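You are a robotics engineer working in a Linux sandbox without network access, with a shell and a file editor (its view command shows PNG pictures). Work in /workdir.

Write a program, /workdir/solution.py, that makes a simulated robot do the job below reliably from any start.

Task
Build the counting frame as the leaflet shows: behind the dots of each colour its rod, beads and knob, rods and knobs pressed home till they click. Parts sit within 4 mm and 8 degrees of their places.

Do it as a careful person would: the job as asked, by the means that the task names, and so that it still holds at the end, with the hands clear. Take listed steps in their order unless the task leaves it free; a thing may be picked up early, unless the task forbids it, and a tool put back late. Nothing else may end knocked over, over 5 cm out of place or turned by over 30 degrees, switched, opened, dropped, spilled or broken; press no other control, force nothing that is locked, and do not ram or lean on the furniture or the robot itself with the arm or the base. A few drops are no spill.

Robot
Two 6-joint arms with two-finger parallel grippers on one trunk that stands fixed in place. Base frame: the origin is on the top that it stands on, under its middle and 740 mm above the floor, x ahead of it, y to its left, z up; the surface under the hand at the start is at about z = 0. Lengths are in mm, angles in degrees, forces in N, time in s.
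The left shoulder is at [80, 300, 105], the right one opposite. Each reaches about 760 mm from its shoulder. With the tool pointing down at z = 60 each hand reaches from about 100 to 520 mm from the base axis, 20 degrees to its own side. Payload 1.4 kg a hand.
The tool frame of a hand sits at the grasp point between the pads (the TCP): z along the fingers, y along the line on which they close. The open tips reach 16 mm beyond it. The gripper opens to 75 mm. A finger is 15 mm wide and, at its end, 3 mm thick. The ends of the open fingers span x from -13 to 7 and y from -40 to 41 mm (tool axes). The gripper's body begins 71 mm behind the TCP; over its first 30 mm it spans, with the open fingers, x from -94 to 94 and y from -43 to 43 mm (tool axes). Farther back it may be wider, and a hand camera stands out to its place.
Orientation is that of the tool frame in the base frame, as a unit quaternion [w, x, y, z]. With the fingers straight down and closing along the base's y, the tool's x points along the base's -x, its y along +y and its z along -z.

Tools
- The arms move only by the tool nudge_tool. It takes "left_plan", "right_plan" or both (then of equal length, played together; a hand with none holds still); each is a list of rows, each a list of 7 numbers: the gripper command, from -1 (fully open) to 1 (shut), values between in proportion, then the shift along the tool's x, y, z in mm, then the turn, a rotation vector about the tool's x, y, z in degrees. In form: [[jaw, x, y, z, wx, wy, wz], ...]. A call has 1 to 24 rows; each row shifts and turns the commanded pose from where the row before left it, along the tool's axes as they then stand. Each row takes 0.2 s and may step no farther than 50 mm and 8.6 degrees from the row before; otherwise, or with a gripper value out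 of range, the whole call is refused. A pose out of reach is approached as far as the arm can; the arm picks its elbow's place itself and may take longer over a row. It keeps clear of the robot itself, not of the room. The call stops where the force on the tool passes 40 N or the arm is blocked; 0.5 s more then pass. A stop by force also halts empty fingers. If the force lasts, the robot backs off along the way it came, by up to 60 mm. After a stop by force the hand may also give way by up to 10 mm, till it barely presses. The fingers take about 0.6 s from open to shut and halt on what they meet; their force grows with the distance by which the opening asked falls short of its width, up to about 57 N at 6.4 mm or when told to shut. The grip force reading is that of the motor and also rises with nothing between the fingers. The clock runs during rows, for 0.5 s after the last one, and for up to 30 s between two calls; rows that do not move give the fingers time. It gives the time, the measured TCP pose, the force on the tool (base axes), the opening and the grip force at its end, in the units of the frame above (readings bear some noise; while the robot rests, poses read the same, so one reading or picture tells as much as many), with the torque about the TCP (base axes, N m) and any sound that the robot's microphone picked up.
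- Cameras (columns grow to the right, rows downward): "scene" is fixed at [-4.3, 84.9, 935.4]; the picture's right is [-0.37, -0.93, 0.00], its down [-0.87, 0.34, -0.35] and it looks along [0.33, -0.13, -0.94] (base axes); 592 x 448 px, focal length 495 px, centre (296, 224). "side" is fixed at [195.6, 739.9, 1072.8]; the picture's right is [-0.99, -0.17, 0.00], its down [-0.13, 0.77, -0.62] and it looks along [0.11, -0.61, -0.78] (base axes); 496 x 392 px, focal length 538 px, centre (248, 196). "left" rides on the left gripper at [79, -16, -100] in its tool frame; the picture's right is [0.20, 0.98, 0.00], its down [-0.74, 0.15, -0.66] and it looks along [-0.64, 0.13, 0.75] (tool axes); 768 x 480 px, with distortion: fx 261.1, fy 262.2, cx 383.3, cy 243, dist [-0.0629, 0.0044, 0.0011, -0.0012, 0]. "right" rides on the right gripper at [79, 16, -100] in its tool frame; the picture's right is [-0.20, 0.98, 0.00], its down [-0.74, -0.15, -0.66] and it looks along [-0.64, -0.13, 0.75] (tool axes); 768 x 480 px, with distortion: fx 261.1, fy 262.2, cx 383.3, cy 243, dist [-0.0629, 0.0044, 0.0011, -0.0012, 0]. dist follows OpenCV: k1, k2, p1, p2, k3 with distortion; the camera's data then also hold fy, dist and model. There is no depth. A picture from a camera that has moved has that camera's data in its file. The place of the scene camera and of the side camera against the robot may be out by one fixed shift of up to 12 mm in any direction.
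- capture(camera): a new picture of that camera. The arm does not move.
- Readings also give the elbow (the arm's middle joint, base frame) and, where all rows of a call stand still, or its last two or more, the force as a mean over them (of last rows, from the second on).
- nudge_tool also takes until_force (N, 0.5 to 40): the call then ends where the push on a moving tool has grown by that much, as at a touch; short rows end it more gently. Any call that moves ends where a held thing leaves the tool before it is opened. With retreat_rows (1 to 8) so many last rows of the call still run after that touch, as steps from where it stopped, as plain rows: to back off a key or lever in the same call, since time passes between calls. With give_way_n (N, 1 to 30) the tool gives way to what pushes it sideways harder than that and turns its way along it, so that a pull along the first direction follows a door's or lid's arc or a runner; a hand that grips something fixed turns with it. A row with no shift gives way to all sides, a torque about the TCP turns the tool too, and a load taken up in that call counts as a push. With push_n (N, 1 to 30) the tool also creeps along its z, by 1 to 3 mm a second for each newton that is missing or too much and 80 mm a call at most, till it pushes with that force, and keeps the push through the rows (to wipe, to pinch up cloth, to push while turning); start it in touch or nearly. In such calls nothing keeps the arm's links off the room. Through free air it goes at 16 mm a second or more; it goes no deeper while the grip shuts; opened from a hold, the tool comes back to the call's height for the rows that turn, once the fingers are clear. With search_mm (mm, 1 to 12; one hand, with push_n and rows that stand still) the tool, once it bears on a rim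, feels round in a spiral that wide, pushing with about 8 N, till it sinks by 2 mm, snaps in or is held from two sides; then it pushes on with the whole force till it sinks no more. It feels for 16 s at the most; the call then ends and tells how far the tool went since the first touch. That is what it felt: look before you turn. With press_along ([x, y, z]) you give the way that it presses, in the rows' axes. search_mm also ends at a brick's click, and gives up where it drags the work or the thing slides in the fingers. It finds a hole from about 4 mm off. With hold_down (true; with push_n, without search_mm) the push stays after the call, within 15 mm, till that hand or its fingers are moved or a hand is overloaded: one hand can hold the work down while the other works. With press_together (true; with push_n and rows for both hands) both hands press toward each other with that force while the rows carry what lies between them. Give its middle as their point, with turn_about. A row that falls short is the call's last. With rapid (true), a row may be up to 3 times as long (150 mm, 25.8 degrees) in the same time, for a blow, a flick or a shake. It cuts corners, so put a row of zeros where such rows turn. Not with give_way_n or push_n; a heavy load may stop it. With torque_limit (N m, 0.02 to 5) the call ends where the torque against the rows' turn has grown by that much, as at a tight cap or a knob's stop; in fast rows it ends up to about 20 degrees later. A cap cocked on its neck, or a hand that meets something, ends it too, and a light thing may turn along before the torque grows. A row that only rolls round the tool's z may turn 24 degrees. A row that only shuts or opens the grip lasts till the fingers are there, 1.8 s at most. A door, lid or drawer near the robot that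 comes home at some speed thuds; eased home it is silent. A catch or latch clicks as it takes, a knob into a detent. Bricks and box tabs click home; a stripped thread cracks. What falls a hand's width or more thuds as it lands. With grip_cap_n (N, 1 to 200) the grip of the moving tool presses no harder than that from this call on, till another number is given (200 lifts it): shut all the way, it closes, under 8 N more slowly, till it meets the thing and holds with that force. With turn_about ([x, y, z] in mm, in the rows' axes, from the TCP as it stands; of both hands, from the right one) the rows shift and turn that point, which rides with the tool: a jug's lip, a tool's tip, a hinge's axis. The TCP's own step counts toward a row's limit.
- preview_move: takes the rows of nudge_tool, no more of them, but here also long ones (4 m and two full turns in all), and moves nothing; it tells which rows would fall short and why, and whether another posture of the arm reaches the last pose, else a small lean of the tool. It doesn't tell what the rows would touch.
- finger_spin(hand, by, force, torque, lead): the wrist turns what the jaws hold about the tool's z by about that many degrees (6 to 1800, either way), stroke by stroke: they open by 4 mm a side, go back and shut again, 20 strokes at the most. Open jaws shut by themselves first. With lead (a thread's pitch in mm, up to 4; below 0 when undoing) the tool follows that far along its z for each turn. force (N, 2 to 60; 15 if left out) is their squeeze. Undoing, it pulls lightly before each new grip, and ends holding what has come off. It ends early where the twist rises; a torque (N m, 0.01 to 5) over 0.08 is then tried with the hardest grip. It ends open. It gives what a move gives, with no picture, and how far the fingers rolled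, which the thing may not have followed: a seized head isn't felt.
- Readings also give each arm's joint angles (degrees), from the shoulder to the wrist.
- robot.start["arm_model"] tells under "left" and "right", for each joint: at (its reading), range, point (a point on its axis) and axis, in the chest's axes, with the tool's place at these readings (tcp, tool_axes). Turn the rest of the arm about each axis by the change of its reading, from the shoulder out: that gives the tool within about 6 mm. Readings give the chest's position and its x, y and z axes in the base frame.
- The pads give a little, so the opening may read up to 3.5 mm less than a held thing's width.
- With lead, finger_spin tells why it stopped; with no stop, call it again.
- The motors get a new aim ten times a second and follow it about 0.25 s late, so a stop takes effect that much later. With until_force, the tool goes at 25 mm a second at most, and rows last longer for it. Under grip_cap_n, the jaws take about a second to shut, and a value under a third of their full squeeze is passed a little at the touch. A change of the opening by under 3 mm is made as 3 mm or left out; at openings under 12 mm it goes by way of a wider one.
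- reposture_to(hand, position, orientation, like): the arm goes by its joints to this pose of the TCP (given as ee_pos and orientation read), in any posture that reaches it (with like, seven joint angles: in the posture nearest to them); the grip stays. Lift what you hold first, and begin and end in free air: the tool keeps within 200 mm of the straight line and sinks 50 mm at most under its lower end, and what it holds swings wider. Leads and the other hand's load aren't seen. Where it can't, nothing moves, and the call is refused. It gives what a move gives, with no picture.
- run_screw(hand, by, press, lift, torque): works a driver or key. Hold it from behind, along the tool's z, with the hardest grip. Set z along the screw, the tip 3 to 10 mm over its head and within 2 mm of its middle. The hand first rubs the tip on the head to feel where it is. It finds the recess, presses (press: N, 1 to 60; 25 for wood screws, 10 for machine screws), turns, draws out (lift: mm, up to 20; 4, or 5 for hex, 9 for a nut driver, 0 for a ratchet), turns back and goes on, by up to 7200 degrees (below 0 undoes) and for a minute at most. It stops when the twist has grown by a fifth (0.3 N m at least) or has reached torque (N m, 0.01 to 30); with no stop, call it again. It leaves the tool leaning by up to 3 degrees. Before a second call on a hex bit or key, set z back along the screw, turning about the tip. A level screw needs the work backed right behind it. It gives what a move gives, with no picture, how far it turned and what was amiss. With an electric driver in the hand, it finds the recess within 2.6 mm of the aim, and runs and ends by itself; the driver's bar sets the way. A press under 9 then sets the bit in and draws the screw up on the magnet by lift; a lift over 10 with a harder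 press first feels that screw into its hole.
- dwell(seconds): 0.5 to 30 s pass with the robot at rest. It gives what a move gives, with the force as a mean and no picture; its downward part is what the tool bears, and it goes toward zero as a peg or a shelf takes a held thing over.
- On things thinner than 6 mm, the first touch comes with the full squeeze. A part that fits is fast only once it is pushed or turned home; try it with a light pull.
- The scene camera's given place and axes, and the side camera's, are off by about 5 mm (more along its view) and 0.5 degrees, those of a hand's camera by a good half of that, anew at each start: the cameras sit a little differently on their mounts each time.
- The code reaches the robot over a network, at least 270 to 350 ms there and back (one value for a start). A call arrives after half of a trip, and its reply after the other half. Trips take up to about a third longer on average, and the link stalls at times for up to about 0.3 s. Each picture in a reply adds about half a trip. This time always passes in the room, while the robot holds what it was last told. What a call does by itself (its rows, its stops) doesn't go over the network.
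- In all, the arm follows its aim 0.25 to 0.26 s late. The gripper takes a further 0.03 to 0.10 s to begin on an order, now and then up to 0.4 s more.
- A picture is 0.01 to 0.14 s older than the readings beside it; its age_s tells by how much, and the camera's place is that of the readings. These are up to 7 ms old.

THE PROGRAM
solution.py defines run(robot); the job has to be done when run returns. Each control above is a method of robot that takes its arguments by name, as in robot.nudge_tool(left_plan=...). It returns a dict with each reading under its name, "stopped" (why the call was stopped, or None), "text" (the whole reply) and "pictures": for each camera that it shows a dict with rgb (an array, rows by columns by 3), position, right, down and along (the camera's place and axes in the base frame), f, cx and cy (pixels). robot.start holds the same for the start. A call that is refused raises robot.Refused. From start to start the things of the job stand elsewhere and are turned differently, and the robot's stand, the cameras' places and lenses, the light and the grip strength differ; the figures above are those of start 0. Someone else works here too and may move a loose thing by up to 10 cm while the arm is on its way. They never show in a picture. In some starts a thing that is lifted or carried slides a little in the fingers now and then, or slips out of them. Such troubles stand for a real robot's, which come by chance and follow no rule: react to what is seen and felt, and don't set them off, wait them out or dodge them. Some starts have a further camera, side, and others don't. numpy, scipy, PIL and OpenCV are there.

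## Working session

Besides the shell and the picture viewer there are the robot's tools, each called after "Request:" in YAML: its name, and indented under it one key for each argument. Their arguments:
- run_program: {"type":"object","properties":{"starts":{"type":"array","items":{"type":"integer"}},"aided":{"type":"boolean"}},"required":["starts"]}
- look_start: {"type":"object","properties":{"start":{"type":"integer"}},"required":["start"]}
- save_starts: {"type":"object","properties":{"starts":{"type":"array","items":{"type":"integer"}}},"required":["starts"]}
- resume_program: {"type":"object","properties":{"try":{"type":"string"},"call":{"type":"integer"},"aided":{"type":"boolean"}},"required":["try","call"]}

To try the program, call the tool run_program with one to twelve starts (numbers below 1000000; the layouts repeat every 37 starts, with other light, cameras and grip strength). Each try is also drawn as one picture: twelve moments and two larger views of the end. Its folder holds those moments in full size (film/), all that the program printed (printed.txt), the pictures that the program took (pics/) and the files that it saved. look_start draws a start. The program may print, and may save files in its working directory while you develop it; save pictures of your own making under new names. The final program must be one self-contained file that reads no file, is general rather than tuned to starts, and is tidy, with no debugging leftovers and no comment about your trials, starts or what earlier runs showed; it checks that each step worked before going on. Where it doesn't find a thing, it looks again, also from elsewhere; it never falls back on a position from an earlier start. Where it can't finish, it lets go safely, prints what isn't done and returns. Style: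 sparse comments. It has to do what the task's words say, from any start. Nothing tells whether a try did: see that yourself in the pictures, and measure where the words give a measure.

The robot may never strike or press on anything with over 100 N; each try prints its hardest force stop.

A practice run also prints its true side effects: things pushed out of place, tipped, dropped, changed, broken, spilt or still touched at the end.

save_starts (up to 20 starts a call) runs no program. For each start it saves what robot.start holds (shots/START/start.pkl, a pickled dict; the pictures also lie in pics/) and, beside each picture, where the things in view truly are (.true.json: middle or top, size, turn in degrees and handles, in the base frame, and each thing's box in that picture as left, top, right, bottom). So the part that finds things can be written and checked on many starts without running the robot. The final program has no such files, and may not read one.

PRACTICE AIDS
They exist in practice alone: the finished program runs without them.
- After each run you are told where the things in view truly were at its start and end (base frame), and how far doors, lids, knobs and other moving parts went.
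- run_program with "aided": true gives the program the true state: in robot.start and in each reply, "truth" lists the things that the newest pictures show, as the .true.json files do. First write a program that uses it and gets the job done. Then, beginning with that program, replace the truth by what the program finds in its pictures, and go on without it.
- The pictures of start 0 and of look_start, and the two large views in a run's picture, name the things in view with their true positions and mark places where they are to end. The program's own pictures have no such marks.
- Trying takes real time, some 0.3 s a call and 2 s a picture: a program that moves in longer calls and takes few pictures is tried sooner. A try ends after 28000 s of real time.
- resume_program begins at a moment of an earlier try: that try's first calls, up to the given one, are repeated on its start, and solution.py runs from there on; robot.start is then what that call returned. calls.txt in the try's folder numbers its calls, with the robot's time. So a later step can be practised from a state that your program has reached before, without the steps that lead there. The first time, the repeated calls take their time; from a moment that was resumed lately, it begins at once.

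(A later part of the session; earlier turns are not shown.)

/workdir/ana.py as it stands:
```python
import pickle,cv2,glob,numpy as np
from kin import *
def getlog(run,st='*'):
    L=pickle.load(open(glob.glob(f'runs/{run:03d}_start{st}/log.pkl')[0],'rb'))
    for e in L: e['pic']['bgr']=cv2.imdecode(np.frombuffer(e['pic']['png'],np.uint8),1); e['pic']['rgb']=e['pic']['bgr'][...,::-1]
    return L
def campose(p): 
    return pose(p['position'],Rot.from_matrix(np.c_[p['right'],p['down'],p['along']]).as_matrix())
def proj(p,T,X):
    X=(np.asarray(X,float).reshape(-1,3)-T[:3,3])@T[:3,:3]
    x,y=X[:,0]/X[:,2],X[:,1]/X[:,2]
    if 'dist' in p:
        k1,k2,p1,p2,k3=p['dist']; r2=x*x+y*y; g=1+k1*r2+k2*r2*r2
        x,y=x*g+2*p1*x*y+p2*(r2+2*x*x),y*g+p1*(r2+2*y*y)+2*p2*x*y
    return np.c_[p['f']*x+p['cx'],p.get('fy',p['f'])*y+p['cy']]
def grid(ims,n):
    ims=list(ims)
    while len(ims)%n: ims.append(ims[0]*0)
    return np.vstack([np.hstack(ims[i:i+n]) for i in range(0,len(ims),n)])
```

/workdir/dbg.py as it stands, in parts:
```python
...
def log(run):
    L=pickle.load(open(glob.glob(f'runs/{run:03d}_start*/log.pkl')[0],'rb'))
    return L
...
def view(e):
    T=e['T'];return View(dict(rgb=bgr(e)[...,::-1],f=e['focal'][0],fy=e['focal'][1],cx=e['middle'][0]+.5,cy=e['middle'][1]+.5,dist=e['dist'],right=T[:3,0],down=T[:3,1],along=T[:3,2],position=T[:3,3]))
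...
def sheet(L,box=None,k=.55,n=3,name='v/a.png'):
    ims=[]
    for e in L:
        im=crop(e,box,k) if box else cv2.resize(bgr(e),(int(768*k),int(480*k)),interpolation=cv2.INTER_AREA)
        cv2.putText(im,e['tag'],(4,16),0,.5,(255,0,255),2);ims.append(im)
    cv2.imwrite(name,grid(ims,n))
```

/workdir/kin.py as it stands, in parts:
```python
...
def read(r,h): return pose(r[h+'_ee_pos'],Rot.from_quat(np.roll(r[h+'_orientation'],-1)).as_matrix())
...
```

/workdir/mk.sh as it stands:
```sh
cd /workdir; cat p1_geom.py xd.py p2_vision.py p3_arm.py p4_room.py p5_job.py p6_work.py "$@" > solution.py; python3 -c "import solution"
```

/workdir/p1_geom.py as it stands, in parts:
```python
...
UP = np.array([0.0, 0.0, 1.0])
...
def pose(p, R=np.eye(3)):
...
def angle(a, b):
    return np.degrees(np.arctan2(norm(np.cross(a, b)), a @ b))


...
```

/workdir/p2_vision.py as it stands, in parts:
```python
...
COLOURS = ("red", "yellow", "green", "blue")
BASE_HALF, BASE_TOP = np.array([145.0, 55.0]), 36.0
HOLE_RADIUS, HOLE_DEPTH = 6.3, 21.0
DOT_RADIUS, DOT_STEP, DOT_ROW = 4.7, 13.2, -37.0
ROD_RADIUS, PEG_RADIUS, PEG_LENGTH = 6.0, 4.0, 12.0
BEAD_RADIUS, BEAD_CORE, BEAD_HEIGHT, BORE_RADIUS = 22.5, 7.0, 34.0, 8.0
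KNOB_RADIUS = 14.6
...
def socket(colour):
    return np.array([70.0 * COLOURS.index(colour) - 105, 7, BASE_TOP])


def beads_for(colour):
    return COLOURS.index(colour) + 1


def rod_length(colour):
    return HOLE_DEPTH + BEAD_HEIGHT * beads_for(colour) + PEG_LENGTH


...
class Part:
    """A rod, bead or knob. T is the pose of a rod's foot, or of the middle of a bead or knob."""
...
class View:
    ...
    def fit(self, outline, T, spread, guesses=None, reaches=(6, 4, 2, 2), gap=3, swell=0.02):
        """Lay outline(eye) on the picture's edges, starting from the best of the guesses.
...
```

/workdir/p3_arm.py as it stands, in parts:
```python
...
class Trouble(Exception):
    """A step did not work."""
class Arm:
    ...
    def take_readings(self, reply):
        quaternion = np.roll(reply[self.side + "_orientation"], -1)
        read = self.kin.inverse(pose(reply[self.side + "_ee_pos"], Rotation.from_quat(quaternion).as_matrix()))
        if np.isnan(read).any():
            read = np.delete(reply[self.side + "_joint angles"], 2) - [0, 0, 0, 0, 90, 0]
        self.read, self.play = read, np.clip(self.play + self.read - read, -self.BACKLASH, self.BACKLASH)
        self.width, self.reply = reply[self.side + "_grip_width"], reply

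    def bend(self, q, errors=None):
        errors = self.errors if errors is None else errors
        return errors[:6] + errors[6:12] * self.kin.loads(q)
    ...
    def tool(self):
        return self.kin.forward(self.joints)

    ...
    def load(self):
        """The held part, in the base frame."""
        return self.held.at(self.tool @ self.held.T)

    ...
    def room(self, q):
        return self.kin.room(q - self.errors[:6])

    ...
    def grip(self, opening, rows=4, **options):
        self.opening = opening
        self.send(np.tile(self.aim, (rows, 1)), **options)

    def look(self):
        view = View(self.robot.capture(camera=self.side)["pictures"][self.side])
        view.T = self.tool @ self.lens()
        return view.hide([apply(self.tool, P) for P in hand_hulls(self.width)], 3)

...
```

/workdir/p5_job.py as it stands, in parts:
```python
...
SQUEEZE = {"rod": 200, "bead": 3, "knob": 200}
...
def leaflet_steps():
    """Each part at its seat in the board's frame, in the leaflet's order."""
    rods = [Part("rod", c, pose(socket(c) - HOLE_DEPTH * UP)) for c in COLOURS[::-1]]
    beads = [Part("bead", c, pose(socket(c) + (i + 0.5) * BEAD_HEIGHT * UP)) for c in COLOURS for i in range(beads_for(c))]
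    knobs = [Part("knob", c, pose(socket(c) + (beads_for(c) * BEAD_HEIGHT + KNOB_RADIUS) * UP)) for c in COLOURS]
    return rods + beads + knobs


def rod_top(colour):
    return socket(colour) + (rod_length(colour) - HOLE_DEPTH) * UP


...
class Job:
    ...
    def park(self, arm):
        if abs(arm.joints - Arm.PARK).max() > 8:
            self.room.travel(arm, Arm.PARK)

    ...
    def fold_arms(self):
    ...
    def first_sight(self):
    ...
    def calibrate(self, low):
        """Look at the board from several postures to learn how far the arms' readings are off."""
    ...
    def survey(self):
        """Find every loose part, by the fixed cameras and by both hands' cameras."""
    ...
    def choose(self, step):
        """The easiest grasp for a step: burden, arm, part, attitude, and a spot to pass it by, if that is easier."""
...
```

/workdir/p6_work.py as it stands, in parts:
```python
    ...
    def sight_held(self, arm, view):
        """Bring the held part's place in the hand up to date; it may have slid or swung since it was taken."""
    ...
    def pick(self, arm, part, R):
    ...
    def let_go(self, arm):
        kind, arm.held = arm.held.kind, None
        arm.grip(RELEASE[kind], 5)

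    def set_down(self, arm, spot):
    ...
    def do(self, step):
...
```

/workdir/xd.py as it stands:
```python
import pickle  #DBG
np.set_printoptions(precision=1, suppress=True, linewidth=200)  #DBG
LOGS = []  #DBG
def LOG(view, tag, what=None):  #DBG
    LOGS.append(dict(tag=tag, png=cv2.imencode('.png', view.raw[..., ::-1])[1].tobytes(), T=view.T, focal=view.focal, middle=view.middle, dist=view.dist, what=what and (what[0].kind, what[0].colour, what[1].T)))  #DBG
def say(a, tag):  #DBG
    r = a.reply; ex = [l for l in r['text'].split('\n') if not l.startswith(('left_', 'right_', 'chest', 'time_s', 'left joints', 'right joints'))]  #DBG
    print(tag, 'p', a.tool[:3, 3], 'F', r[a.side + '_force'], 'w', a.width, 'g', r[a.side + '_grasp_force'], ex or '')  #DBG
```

```bash
cd /workdir && cat p6_work.py; ls runs/020*/ ; cat runs/020*/printed.txt | cut -c1-260
```

```text
    # ------------------------------------------------------------ looking closely

    def sight_part(self, arm, part, reach):
        """Bring a loose part's place up to date by the hand's camera."""
        view = arm.look()
        fit = sight_racked(view, part) if part.kind == "rod" else sight_loose(view, part, reach)
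        LOG(view, 'part %s %.2f %.2f' % (part.name, fit.share, fit.shown), (part, fit))  #DBG
        if fit.share < 0.55 or fit.shown < 0.3:
            self.room.loose.remove(part)
            raise Trouble("the %s is not where it was" % part.name)
        print('  seen', fit.T[:3, 3] - part.place, round(fit.share, 2), round(fit.shown, 2), fit.T[:2, 2] * 57 if part.kind == 'rod' else '')  #DBG
        part.T = fit.T if part.kind == "rod" else pose(fit.T[:3, 3])

    def sight_held(self, arm, view):
        """Bring the held part's place in the hand up to date; it may have slid or swung since it was taken."""
        held, tool = arm.held, arm.tool
        if held.kind == "rod":
            foot = -grip_height(held) * UP
            T, G = tool @ arm.taken @ pose(-foot), lattice((2, 2), (12, 1.5), (10, 1))
            guesses = T @ pose(np.c_[G[:, 0], 0 * G[:, 0], G[:, 1]], turn(1, G[:, 2]))
            fit = view.whole().fit(lambda eye: rod_outline(held.colour, eye, foot, 0, -foot[2] - 18), T,
                                   [0.8, 0.6, 5, 0.7, 6, 0.01], guesses, (4, 3, 2), 2, 1)
        else:
            foot, T = np.zeros(3), tool @ arm.taken
            squash = np.array([1, min((arm.width + 2) / (2 * held.radius), 1) if held.kind == "bead" else 1, 1])
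            fit = view.fit(lambda eye: [(kind, P * squash, N) for kind, P, N in held.outline(eye)], T,
                           [1.5, 1, 1.5, 0.01, 0.01, 0.01], T @ pose(lattice((8, 2), (0, 1), (8, 2))), swell=0.15)
        LOG(view, 'held %s %.2f %.2f' % (held.name, fit.share, fit.shown), (held, fit))  #DBG
        if fit.share < 0.3:
            raise Trouble("the %s does not sit in the hand as it should" % held.name)
        held.T = inv(tool) @ fit.T @ pose(foot)

    def sight_board(self, view, reach=0):
        view = view.without(self.room.built())
        fit = view.fit(self.board_outline, self.site, [4, 4, 2, 0.5, 0.5, 1.5],
                       around(self.site, reach, 2.5, (2, 1)) if reach else None, swell=0.3)
        if fit.found > 40 and fit.share > 0.4:
            self.set_board(fit.T)
        return fit

    def sight_entry(self, arm, step, reach=0):
        """Where the held part has to come down, seen in the same picture as the part itself."""
        view = arm.look()
        self.sight_held(arm, view)
        view = view.without([arm.load])
        fit = self.sight_board(view, reach)
        if step.kind == "rod":
            if fit.found < 40 or fit.share < 0.4:
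                raise Trouble("the board is not where it was")
            return apply(self.site, entry(step))
        top = self.site @ pose(rod_top(step.colour))
        peg = view.fit(lambda eye: peg_outline(step.colour, eye)[:-1] if step.kind == "knob" else
                       peg_outline(step.colour, eye) + tube_outline(step.colour, eye, np.zeros(3), ROD_RADIUS, -40, -12, []),
                       top, [3, 3, 0.3, 0.3, 0.3, 0.01], around(top, reach or 2, 1.5), (4, 3, 2), 2, 0.5)
        print('  peg', peg.T[:3, 3] - top[:3, 3], peg.found, peg.seen, 'board', fit.found, fit.seen)  #DBG
        if reach and (peg.found < 6 or peg.share < 0.4) and (fit.found < 40 or fit.share < 0.4):
            raise Trouble("the %s rod is not where it was" % step.colour)
        return (peg.T if peg.found >= 6 and peg.share > 0.4 else top)[:3, 3] + step.below * UP

    # ------------------------------------------------------------ handling

    def approach(self, arm, goal, standoffs, skip):
        """Travel to the first easy one of these standoffs (back, up) from a pose."""
        runs = np.array([[backed(goal, back * s, up * (0.6 + 0.4 * s)) for s in (0.3, 0.65, 1)] for back, up in standoffs])
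        burdens = self.room.burden(arm, runs, arm.opening if arm.held is None else arm.width, arm.held, skip)
        if np.isinf(burdens).all():
            raise Trouble("no room to approach")
        self.room.travel(arm, arm.kin.inverse(runs[np.argmin(burdens + 3 * np.arange(len(runs))), -1]))

    def pick(self, arm, part, R):
        def grasp():
            return pose(apply(part.T, grip_height(part) * UP), R)

        self.use(arm)
        arm.opening = OPENING[part.kind]
        self.approach(arm, grasp(), [(65, 30), (45, 25)] if part.kind == "rod" else [(25, 70), (10, 50)], [part])
        self.sight_part(arm, part, 16)
        arm.glide(backed(grasp(), 28, 8) if part.kind == "rod" else backed(grasp(), 4, 28), 10)
        self.sight_part(arm, part, 4)
        arm.glide(grasp())
        for _ in range(3):
            if part.kind != "rod":
                self.sight_part(arm, part, 2)
            miss = apply(inv(arm.tool), grasp()[:3, 3])
            if norm(miss / [2.0, 0.8, 2.0]) < 1:
                break
            arm.inch(np.zeros(3), grasp()[:3, 3])
        before = inv(arm.tool) @ part.T
        arm.grip(0, 8, grip_cap_n=SQUEEZE[part.kind])
        say(arm, 'shut %s' % before[:3, 3])  #DBG
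        if not HELD_WIDTH[part.kind][0] < arm.width < HELD_WIDTH[part.kind][1]:
            raise Trouble("the fingers missed the %s" % part.name)
        axis = unit(before[:3, 2] * [1, 0, 1])
        origin = apply(before, grip_height(part) * UP) * [1, 0, 1] - grip_height(part) * axis
        arm.held = part.at(pose(origin, np.c_[np.cross([0, 1, 0], axis), [0, 1, 0], axis]))
        arm.taken = arm.held.T
        self.room.loose.remove(part)
        if part.kind == "bead":
            self.vacant.append(part.place[:2])
        arm.glide(shifted(arm.tool, 32 * part.T[:3, 2]), 5, False)
        self.sight_held(arm, arm.look())
        print('  held', arm.held.place - origin, angle(axis, arm.held.T[:3, 2]))  #DBG

    def let_go(self, arm):
        kind, arm.held = arm.held.kind, None
        arm.grip(RELEASE[kind], 5)

    def set_down(self, arm, spot):
        poses = pose(spot.place, turn(2, YAWS)) @ inv(arm.held.T)
        runs = np.stack([backed(poses, 10, 50), poses], 1)
        goal = poses[self.room.burden(arm, runs, RELEASE[spot.kind], arm.held).argmin()]
        self.approach(arm, goal, [(10, 50)], [])
        arm.glide(shifted(goal, -UP), 4, False)
        self.let_go(arm)
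        self.room.loose.append(spot)
        arm.glide(backed(goal, 10, 50))

    def hover(self, arm, step, goal, height):
        """Bring the held part upright over its entry, which is returned."""
        target = self.sight_entry(arm, step, 12)
        for z in (height + 8, height):
            upright = align(goal[:3, :3] @ arm.held.T[:3, 2], self.site[:3, 2]) @ goal[:3, :3]
            arm.glide(pose(target + z * UP - upright @ arm.held.place, upright), 6)
            target = self.sight_entry(arm, step)
            print('  hover', arm.load.place - target)  #DBG
        return target

    def feel_in(self, arm, step, target):
        """Touch down again and again, each time corrected by what the picture shows, till the part goes in."""
        bias = np.zeros(3)
        for attempt in range(30):
            ahead = unit((target - apply(arm.tool, arm.lens()[:3, 3])) * [1, 1, 0])
            spot = target + (0, 1, -1, 2, -2, 0.5, -0.5, 1.5, -1.5, 3)[attempt % 10] * ahead
            arm.inch(arm.held.place, spot + bias + 3 * UP, spot + bias - 7 * UP)
            moved_by = self.sight_entry(arm, step) - target
            miss = arm.load.place - target - moved_by
            print('  tap', attempt, 'along/side/z', np.array([miss @ ahead, miss @ np.cross(UP, ahead), miss[2]]), 'aim', round((spot - target) @ ahead, 1), 'F', arm.reply[arm.side + '_force'][2], 'IN' if miss[2] < -4 else '')  #DBG
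            if miss[2] < -4:
                return target + moved_by
            bias -= 0.5 * (arm.load.place - spot - moved_by) * [1, 1, 0]
            arm.inch(arm.held.place, arm.load.place + 5 * UP)
            target = self.sight_entry(arm, step)
        raise Trouble("the %s does not find its way in" % step.name)

    def press_home(self, arm, step):
        """Raise the downward push step by step till the part clicks."""
        point, rest, forces = arm.held.place, arm.aim.copy(), [0]
        try:
            for force in (5, 9, 13, 17, 22, 27, 32, 37):
                pushes = np.r_[np.linspace(forces[-1], force, 5), force, force]
                forces.append(force)
                arm.send(rest + pushes[:, None] * arm.lead_for(-UP, point))
                say(arm, '  press %d' % force)  #DBG
                if "heard:" in arm.reply["text"] and "snap" in arm.reply["text"]:
                    return True
            return False
        finally:
            arm.send(np.linspace(arm.aim, arm.as_read(arm.joints), 6))

    def fit(self, arm, step):
        burden, goal, depth = self.placing(arm, arm.held, step)
        if np.isinf(burden):
            raise Trouble("no room to fit the %s" % step.name)
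        column = [part for part in self.room.fitted if part.colour == step.colour]
        self.approach(arm, goal, [(55, 30), (30, 26), (0, 24), (0, 16)], column)
        target = self.hover(arm, step, goal, 6)
        if step.kind == "bead":
            arm.inch(arm.held.place, target + 4 * UP, target - 8 * UP)
            arm.glide(shifted(arm.tool, target - depth * UP - arm.load.place), 3, False)
            say(arm, '  down %s' % (arm.load.place - target + depth * UP))  #DBG
        else:
            target = self.feel_in(arm, step, target)
            arm.glide(shifted(arm.tool, (target[2] - depth + 4 - arm.load.place[2]) * UP), 2, False)
            if not self.press_home(arm, step):
                raise Trouble("the %s did not click" % step.name)
            print('  home', arm.load.place - target + depth * UP)  #DBG
        self.let_go(arm)
        self.room.fitted.append(step)
        LOG(arm.look(), 'let go')  #DBG

    def do(self, step):
        for _ in range(2):
            burden, *grasp = self.choose(step)
            if np.isinf(burden):
                raise Trouble("no %s is within reach" % step.name)
            arm, part, R, via = grasp
            print('==', step.name, arm.side, 'burden %.0f tilt %.0f' % (burden, angle(R[:, 2], -UP)), 'via' if via else '', arm.reply['time_s'])  #DBG
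            self.pick(arm, part, R)
            if via is None:
                return self.fit(arm, step)
            self.set_down(arm, via)

    def build(self):
        self.fold_arms()
        self.first_sight()
        self.calibrate(False)
        self.survey()
        self.calibrate(True)
        for step in self.steps:
            self.do(step)
        for arm in self.arms:
            self.park(arm)


def run(robot):
    try:  #DBG
        Job(robot).build()
    finally:  #DBG
        pickle.dump(LOGS, open('log.pkl', 'wb'))  #DBG
calls.txt
film
film.png
log.pkl
pics
printed.txt
shots.pkl
solution.py
left 136 5 right 120 10 board [-9.3  1.1  0.6] res [0.9 1.6 2.5 1.  1.4 1.5 0.7 0.4 3.3 0.4]
stock 18 [('red rod', 0.5)] rest [('green rod', 0.4), ('yellow knob', 0.4), ('red knob', 0.4)] [ 372.9 -440.   532.9]
right 185 5 left 191 10 board [1.4 1.7 0.1] res [1.8 2.2 3.  1.4 2.6 1.4 1.7 1.3 3.9 0.9 2.4 1.7 0.5 0.7 1.5 2.4 0.5 2.8 2.  0.6]
== blue rod right burden 0 tilt 20  253.3
  seen [-1.8 -2.5  0.3] 0.89 1.0 [0.3 0.2]
  seen [-0.3  0.6  0.6] 0.89 1.0 [0.3 0.1]
shut [ 41.   -0.9 111.4] p [ 491.9 -218.8  128.7] F [2.9, 0.6, 1.1] w 10.7 g 56.6 
  held [ 1.4  0.  -0.3] 0.5573459859408206
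  hover [-1.1 -2.6 12.3]
  hover [-0.7  1.5  7.2]
  tap 0 along/side/z [ 2.9 -0.  -7. ] aim 0.0 F -1.9 IN
  press 5 p [259.8 -47.3 141.8] F [1.6, 3.3, 9.2] w 10.7 g 57.4 
  press 9 p [257.4 -50.3 140.9] F [-1.7, -2.2, 10.3] w 10.7 g 56.8 ['heard: snap']
  home [-2.3 -2.3  5.3]
== green rod right burden 0 tilt 15  369.5
  seen [-3.3 -2.5  0.1] 0.91 1.0 [0.9 0.2]
  seen [-0.2  0.5  0.4] 1.0 0.91 [1.2 0.1]
shut [23.4 -0.8 80.7] p [ 493.6 -314.2   92. ] F [0.9, -1.5, 2.0] w 10.7 g 57.1 
  held [-1.9 -0.1 -1.6] 1.063023718464553
  hover [ 0.6 -0.  13.5]
  hover [-1.4  0.7  5.3]
  tap 0 along/side/z [ 3.1  0.2 -6. ] aim 0.0 F -2.0 IN
  press 5 p [322.7 -19.7 104.2] F [0.3, 0.7, 7.6] w 10.7 g 56.6 
  press 9 p [322.2 -20.6 103.7] F [0.5, 0.9, 12.7] w 10.7 g 56.9 ['heard: snap']
  home [1.  1.4 4. ]
== yellow rod right burden 0 tilt 15  427.3
  seen [-2.1 -3.4 -0.1] 0.86 1.0 [0.7 0.3]
  seen [ 1.7  1.1 -0.4] 0.96 0.88 [-1.5 -0.4]
shut [11.7  0.3 51.2] p [ 492.  -171.5   60.5] F [-6.1, -2.3, -0.2] w 10.5 g 56.8 
  held [ 4.8  0.1 -0.7] 5.264208370073065
  hover [-1.8 -0.5 13.3]
  hover [1.9 1.8 8.4]
  tap 0 along/side/z [ 3.6 -0.1 -5.7] aim 0.0 F -0.8 IN
  press 5 p [383.8   8.   71.6] F [1.3, 0.8, 6.8] w 10.7 g 57.4 
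  press 9 p [383.8   8.4  72.5] F [4.0, 4.5, 11.9] w 10.5 g 57.1 
  press 13 p [384.6   8.8  73. ] F [0.3, 0.0, 14.1] w 10.5 g 57.4 ['heard: snap']
  home [3.8 0.3 4.6]
== red rod right burden 2 tilt 25  488.4
  seen [-2.5 -2.  -0. ] 0.83 1.0 [0.8 0.2]
  seen [-0.   0.2 -0.1] 0.83 1.0 [0.3 0.2]
shut [19.  -0.  41.6] p [ 495.6 -268.    54.8] F [-4.2, 0.2, -0.1] w 10.5 g 57.2 
  held [ 1.2 -0.4  0.9] 0.8682765573574386
  hover [-2.2 -0.5 12.6]
  hover [1.1 1.4 6.6]
  tap 0 along/side/z [ 1.2  0.2 -1.7] aim 0.0 F -1.2 
  tap 1 along/side/z [ 5.8  0.1 -5.1] aim 1.0 F 0.5 IN
  press 5 p [448.1  37.7  65.3] F [0.8, 0.6, 4.6] w 10.5 g 56.3 
  press 9 p [448.2  37.6  66. ] F [-1.0, -0.7, 8.8] w 10.5 g 56.7 
  press 13 p [448.4  37.3  67.3] F [3.4, 2.1, 14.4] w 10.5 g 56.6 
  press 17 p [449.2  37.9  69.2] F [0.0, -0.5, 16.0] w 10.5 g 56.6 
  press 22 p [448.   36.9  67.5] F [0.4, 0.2, 23.1] w 10.5 g 57.1 ['heard: snap']
  home [6.3 1.1 3. ]
== red bead left burden 3 tilt 15  317.6
  seen [-4.4 -3.2  2.5] 1.0 1.0 
  seen [-0.5 -1.1  0.4] 1.0 1.0 
  seen [ 0.   0.5 -0.3] 1.0 0.93 
  seen [ 0.1 -0.4 -0.3] 1.0 1.0 
  seen [ 0.1 -0.   0. ] 1.0 1.0 
shut [-0.9 -0.6  1.4] p [390.  282.7  25.7] F [-0.8, -0.7, -0.2] w 37.4 g 4.6 
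  held [ 0.1  0.  -0.2] 1.954121878735681e-05
  peg [ 0. -0.  0.] 0.0 0.0 board 96.0 99.0
  peg [ 3.4 -0.7  0. ] 28.0 32.0 board 79.0 80.0
  hover [-4.5 -2.5 14.9]
  peg [ 3.6 -0.9  0. ] 28.0 28.0 board 78.0 78.0
  hover [-1.6 -0.5  6.2]
  down [-3.6  0.7  8.4] p [444.7  37.5  64.6] F [2.4, -2.8, 3.3] w 35.9 g 4.6 
== yellow bead right burden 7 tilt 20  580.2
  seen [-3.1 -3.4  2.9] 0.97 1.0 
  seen [-1.   0.3  0.7] 0.97 1.0 
  seen [-0.1  0.3 -0.1] 0.95 1.0 
shut [0.8 0.5 1.8] p [ 276.2 -207.6   26. ] F [0.3, 0.0, 2.8] w 40.0 g 1.2 
  held [-0.4  0.1 -1.5] 3.253063271237202e-05
  peg [-0.   0.1 -0. ] 22.0 28.0 board 114.0 114.0
  peg [3.  2.6 0. ] 32.0 36.0 board 110.0 113.0
  hover [-4.2 -3.  14.6]
Traceback (most recent call last):
  File "solution.py", line 1365, in run
    Job(robot).build()
    ~~~~~~~~~~~~~~~~^^
  File "solution.py", line 1358, in build
    self.do(step)
    ~~~~~~~^^^^^^
  File "solution.py", line 1348, in do
    return self.fit(arm, step)
           ~~~~~~~~^^^^^^^^^^^
  File "solution.py", line 1324, in fit
    target = self.hover(arm, step, goal, 6)
  File "solution.py", line 1282, in hover
    target = self.sight_entry(arm, step)
  File "solution.py", line 1202, in sight_entry
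    self.sight_held(arm, view)
    ~~~~~~~~~~~~~~~^^^^^^^^^^^
  File "solution.py", line 1188, in sight_held
    raise Trouble("the %s does not sit in the hand as it should" % held.name)
<run_path>.Trouble: the yellow bead does not sit in the hand as it should
```

```bash
cd /workdir && cat > /tmp/a.py <<'E'
exec(open('dbg.py').read())
L=log(20)
for i,e in enumerate(L): print(i,e['tag'],end=' | ')
sheet(L[-12:],(200,60,600,380),1.0,4)
E
python3 /tmp/a.py; cat shots/0/pics/000_scene.true.json | python3 -c "
import json,sys
d=json.load(sys.stdin)
for t in (d if isinstance(d,list) else d.get('things',d)): print(t)" | cut -c1-220 | head -40
```

```text
0 scene | 1 scene | 2 side | 3 survey | 4 survey | 5 survey | 6 survey | 7 survey | 8 survey | 9 part blue rod 0.89 1.00 | 10 part blue rod 0.89 1.00 | 11 held blue rod 0.85 1.00 | 12 held blue rod 0.91 1.00 | 13 held blue rod 0.91 1.00 | 14 held blue rod 0.91 1.00 | 15 held blue rod 0.91 1.00 | 16 let go | 17 part green rod 0.91 1.00 | 18 part green rod 1.00 0.91 | 19 held green rod 0.89 1.00 | 20 held green rod 0.83 1.00 | 21 held green rod 0.91 1.00 | 22 held green rod 0.84 1.00 | 23 held green rod 0.84 1.00 | 24 let go | 25 part yellow rod 0.86 1.00 | 26 part yellow rod 0.96 0.88 | 27 held yellow rod 0.79 1.00 | 28 held yellow rod 0.84 1.00 | 29 held yellow rod 0.84 1.00 | 30 held yellow rod 0.84 1.00 | 31 held yellow rod 0.82 1.00 | 32 let go | 33 part red rod 0.83 1.00 | 34 part red rod 0.83 1.00 | 35 held red rod 0.86 1.00 | 36 held red rod 0.83 1.00 | 37 held red rod 0.83 1.00 | 38 held red rod 0.83 1.00 | 39 held red rod 0.83 1.00 | 40 held red rod 0.83 1.00 | 41 held red rod 0.81 1.00 | 42 let go | 43 part red bead 1.00 1.00 | 44 part red bead 1.00 1.00 | 45 part red bead 1.00 0.93 | 46 part red bead 1.00 1.00 | 47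 part red bead 1.00 1.00 | 48 held red bead 0.94 0.53 | 49 held red bead 0.84 0.53 | 50 held red bead 0.91 0.53 | 51 held red bead 0.88 0.53 | 52 let go | 53 part yellow bead 0.97 1.00 | 54 part yellow bead 0.97 1.00 | 55 part yellow bead 0.95 1.00 | 56 held yellow bead 0.84 0.52 | 57 held yellow bead 0.93 0.50 | 58 held yellow bead 0.90 0.50 | 59 held yellow bead 0.26 0.65 | {'name': 'counting frame base', 'centre': [341.0, -7.0, 18.0], 'size': [290.0, 110.0, 36.0], 'yaw': -156.0, 'tilt': 0, 'foot_top_z': [0.0, 36.0], 'box': [202, 155, 347, 294]}
{'name': 'red dough bead', 'centre': [396.0, 277.0, 22.0], 'size': [45.0, 45.0, 34.0], 'yaw': 92.0, 'tilt': 0, 'foot_top_z': [5.0, 39.0], 'box': [113, 236, 138, 260]}
{'name': 'yellow dough bead', 'centre': [270.0, -212.0, 22.0], 'size': [45.0, 45.0, 34.0], 'yaw': 137.0, 'tilt': 0, 'foot_top_z': [5.0, 39.0], 'box': [371, 206, 394, 229]}
{'name': 'yellow dough bead', 'centre': [249.0, 270.0, 22.0], 'size': [45.0, 45.0, 34.0], 'yaw': -80.0, 'tilt': 0, 'foot_top_z': [5.0, 39.0], 'box': [137, 305, 162, 330]}
{'name': 'green dough bead', 'centre': [323.0, 271.0, 22.0], 'size': [45.0, 45.0, 34.0], 'yaw': -174.0, 'tilt': 0, 'foot_top_z': [5.0, 39.0], 'box': [126, 269, 152, 293]}
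{'name': 'green dough bead', 'centre': [471.0, 277.0, 22.0], 'size': [45.0, 45.0, 34.0], 'yaw': -33.0, 'tilt': 0, 'foot_top_z': [5.0, 39.0], 'box': [104, 203, 128, 226]}
{'name': 'green dough bead', 'centre': [274.0, -290.0, 22.0], 'size': [45.0, 45.0, 34.0], 'yaw': 106.0, 'tilt': 0, 'foot_top_z': [5.0, 39.0], 'box': [406, 191, 429, 213]}
{'name': 'blue dough bead', 'centre': [248.0, 187.0, 22.0], 'size': [45.0, 45.0, 34.0], 'yaw': -127.0, 'tilt': 0, 'foot_top_z': [5.0, 39.0], 'box': [180, 289, 206, 314]}
{'name': 'blue dough bead', 'centre': [326.0, 188.0, 22.0], 'size': [45.0, 45.0, 34.0], 'yaw': 14.0, 'tilt': 0, 'foot_top_z': [5.0, 39.0], 'box': [168, 252, 193, 276]}
{'name': 'blue dough bead', 'centre': [470.0, 196.0, 22.0], 'size': [45.0, 45.0, 34.0], 'yaw': 155.0, 'tilt': 0, 'foot_top_z': [5.0, 39.0], 'box': [144, 189, 168, 212]}
{'name': 'blue dough bead', 'centre': [397.0, 194.0, 22.0], 'size': [45.0, 45.0, 34.0], 'yaw': -64.0, 'tilt': 0, 'foot_top_z': [5.0, 39.0], 'box': [155, 221, 179, 244]}
{'name': 'red rod', 'centre': [483.0, -276.0, 43.0], 'size': [12.0, 12.0, 67.0], 'yaw': -90.0, 'tilt': 0, 'foot_top_z': [9.0, 76.0], 'box': [365, 105, 373, 120]}
{'name': 'red knob', 'centre': [346.0, -292.0, 20.0], 'size': [29.0, 29.0, 29.0], 'yaw': -90.0, 'tilt': 0, 'foot_top_z': [5.0, 34.0], 'box': [394, 165, 409, 180]}
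{'name': 'yellow rod', 'centre': [483.0, -180.0, 60.0], 'size': [12.0, 12.0, 101.0], 'yaw': -90.0, 'tilt': 0, 'foot_top_z': [9.0, 110.0], 'box': [323, 110, 331, 134]}
{'name': 'yellow knob', 'centre': [413.0, -212.0, 20.0], 'size': [29.0, 29.0, 29.0], 'yaw': -90.0, 'tilt': 0, 'foot_top_z': [5.0, 34.0], 'box': [346, 151, 360, 166]}
{'name': 'green rod', 'centre': [483.0, -324.0, 77.0], 'size': [12.0, 12.0, 135.0], 'yaw': -90.0, 'tilt': 0, 'foot_top_z': [9.0, 144.0], 'box': [387, 98, 393, 112]}
```

View /workdir/v/a.png

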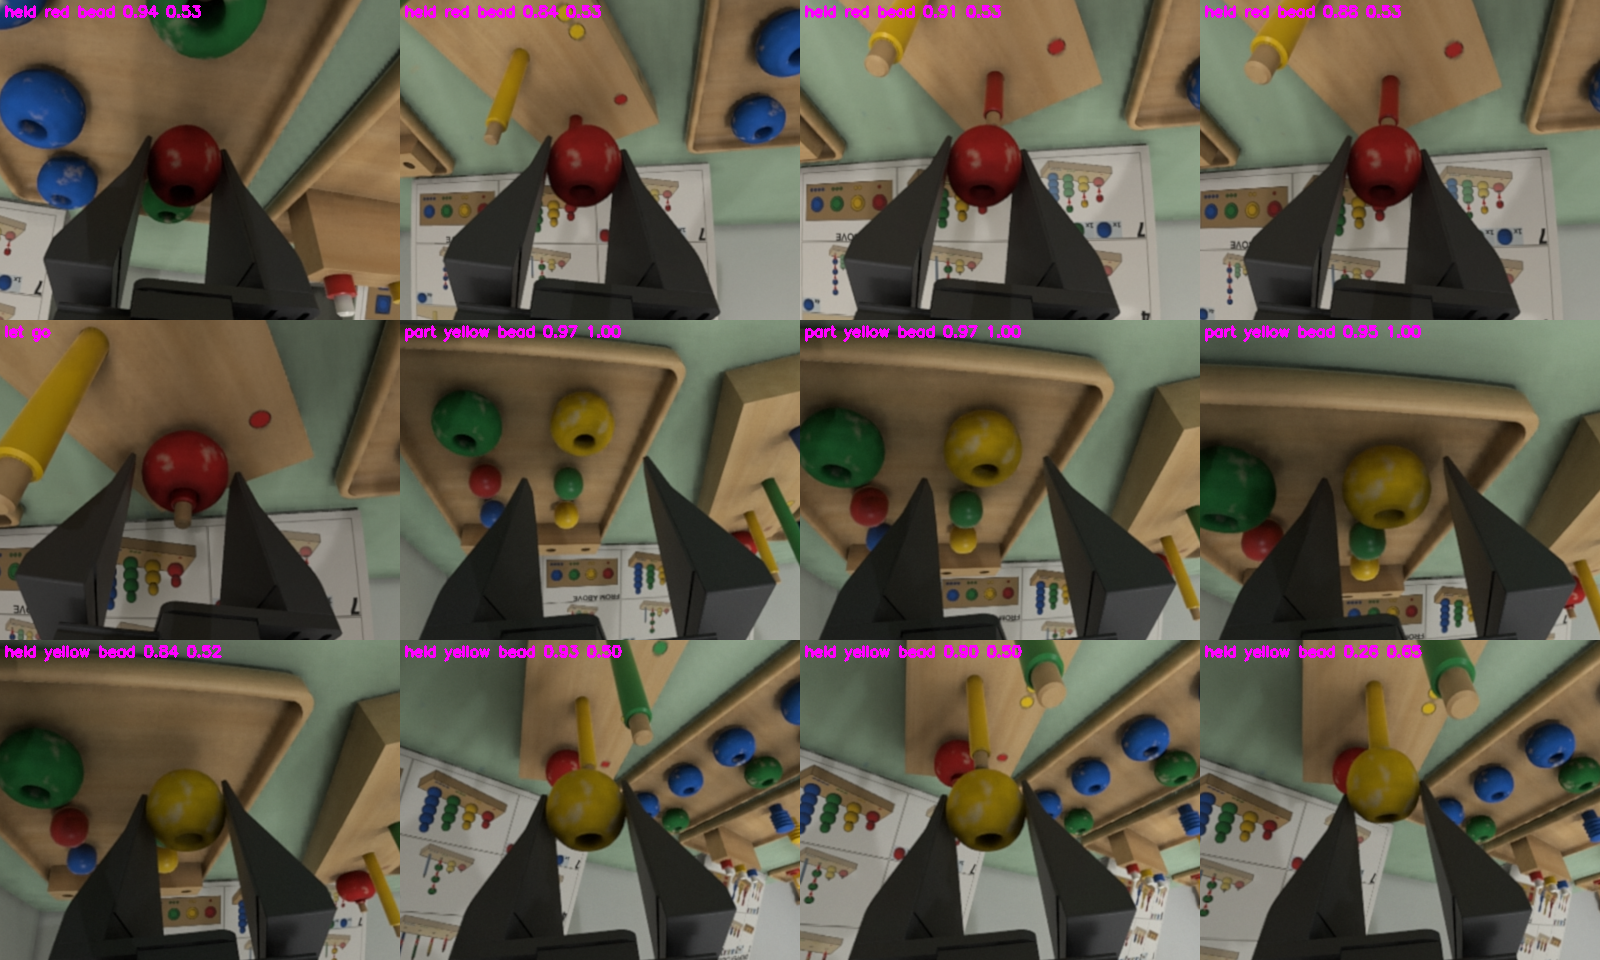

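```bash
cd /workdir && python3 - <<'E'
import re
def sub(f,a,b,n=1):
    s=open(f).read(); assert s.count(a)>=1,(f,a); open(f,'w').write(s.replace(a,b) if n==0 else s.replace(a,b,n))
sub('p2_vision.py','HOLE_RADIUS, HOLE_DEPTH = 6.3, 21.0','HOLE_RADIUS, HOLE_DEPTH = 6.3, 17.7')
sub('p2_vision.py','return HOLE_DEPTH + BEAD_HEIGHT * beads_for(colour) + PEG_LENGTH','return 21 + BEAD_HEIGHT * beads_for(colour) + PEG_LENGTH')
sub('p5_job.py','knobs = [Part("knob", c, pose(socket(c) + (beads_for(c) * BEAD_HEIGHT + KNOB_RADIUS) * UP)) for c in COLOURS]','knobs = [Part("knob", c, pose(rod_top(c) + (KNOB_RADIUS - PEG_LENGTH) * UP)) for c in COLOURS]')
sub('p3_arm.py','''        self.width, self.reply = reply[self.side + "_grip_width"], reply
''','''        self.width, self.reply = reply[self.side + "_grip_width"], reply
        CALLS.append((reply['time_s'], self.side, self.opening, self.width, reply[self.side + '_grasp_force'], reply[self.side + '_force'], reply[self.side + '_ee_pos'], extra(reply)))  #DBG
        if extra(reply) and 'pictures' in reply and reply is not self.robot.start: print('   !!', reply['time_s'], extra(reply))  #DBG
''')
open('xd.py','w').write('''import pickle  #DBG
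np.set_printoptions(precision=1, suppress=True, linewidth=200)  #DBG
LOGS, CALLS = [], []  #DBG
def LOG(view, tag, what=None):  #DBG
    LOGS.append(dict(tag=tag, time=CALLS[-1][0], png=cv2.imencode('.png', view.raw[..., ::-1])[1].tobytes(), T=view.T, focal=view.focal, middle=view.middle, dist=view.dist, what=what and (what[0].kind, what[0].colour, what[1].T)))  #DBG
def extra(r):  #DBG
    return [l for l in r.get('text', '').split('\\n') if l and not l.startswith(('left_', 'right_', 'chest', 'time_s', 'left joints', 'right joints'))]  #DBG
def say(a, tag):  #DBG
    r = a.reply  #DBG
    print(tag, 'p', a.tool[:3, 3], 'F', r[a.side + '_force'], 'w', a.width, 'g', r[a.side + '_grasp_force'])  #DBG
''')
s=open('p6_work.py').read()
i=s.index('    def do(self, step):')
s=s[:i]+'''    def do(self, step):
        for _ in range(2):
            for arm in self.arms:
                if arm.held:
                    return self.fit(arm, step)
            burden, *grasp = self.choose(step)
            if np.isinf(burden):
                raise Trouble("no %s is within reach" % step.name)
            arm, part, R, via = grasp
            print('==', step.name, arm.side, 'burden %.0f tilt %.0f' % (burden, angle(R[:, 2], -UP)), 'via' if via else '', CALLS[-1][0], part.place)  #DBG
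            self.pick(arm, part, R)
            if via is None:
                return self.fit(arm, step)
            self.set_down(arm, via)

    def recover(self):
        for arm in self.arms:
            if arm.held:
                try:
                    self.sight_held(arm, arm.look())
                except Trouble:
                    self.let_go(arm)
            elif arm.opening < 20:
                arm.grip(50)
        self.survey()

    def build(self):
        self.fold_arms()
        self.first_sight()
        self.calibrate(False)
        self.survey()
        self.calibrate(True)
        troubles = 0
        while len(self.room.fitted) < len(self.steps) and troubles < 4:
            try:
                self.do(self.steps[len(self.room.fitted)])
            except Trouble as trouble:
                print("TROUBLE", trouble, CALLS[-1][0], len(LOGS))
                troubles += 1
                self.recover()
        for arm in self.arms:
            self.park(arm)


def run(robot):
    try:  #DBG
        Job(robot).build()
    finally:  #DBG
        pickle.dump(LOGS, open('log.pkl', 'wb'))  #DBG
        pickle.dump(CALLS, open('calls.pkl', 'wb'))  #DBG
        print('.\\n' * 40)  #DBG
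'''
s=s.replace('''        arm.grip(0, 8, grip_cap_n=SQUEEZE[part.kind])
''','''        SQUEEZE['bead'] = {'red': 3.5, 'yellow': 4, 'green': 5, 'blue': 6}[part.colour]  #DBG
        arm.grip(0, 8, grip_cap_n=SQUEEZE[part.kind])
''')
open('p6_work.py','w').write(s)
E
sh mk.sh
```

```text
(no output)
```

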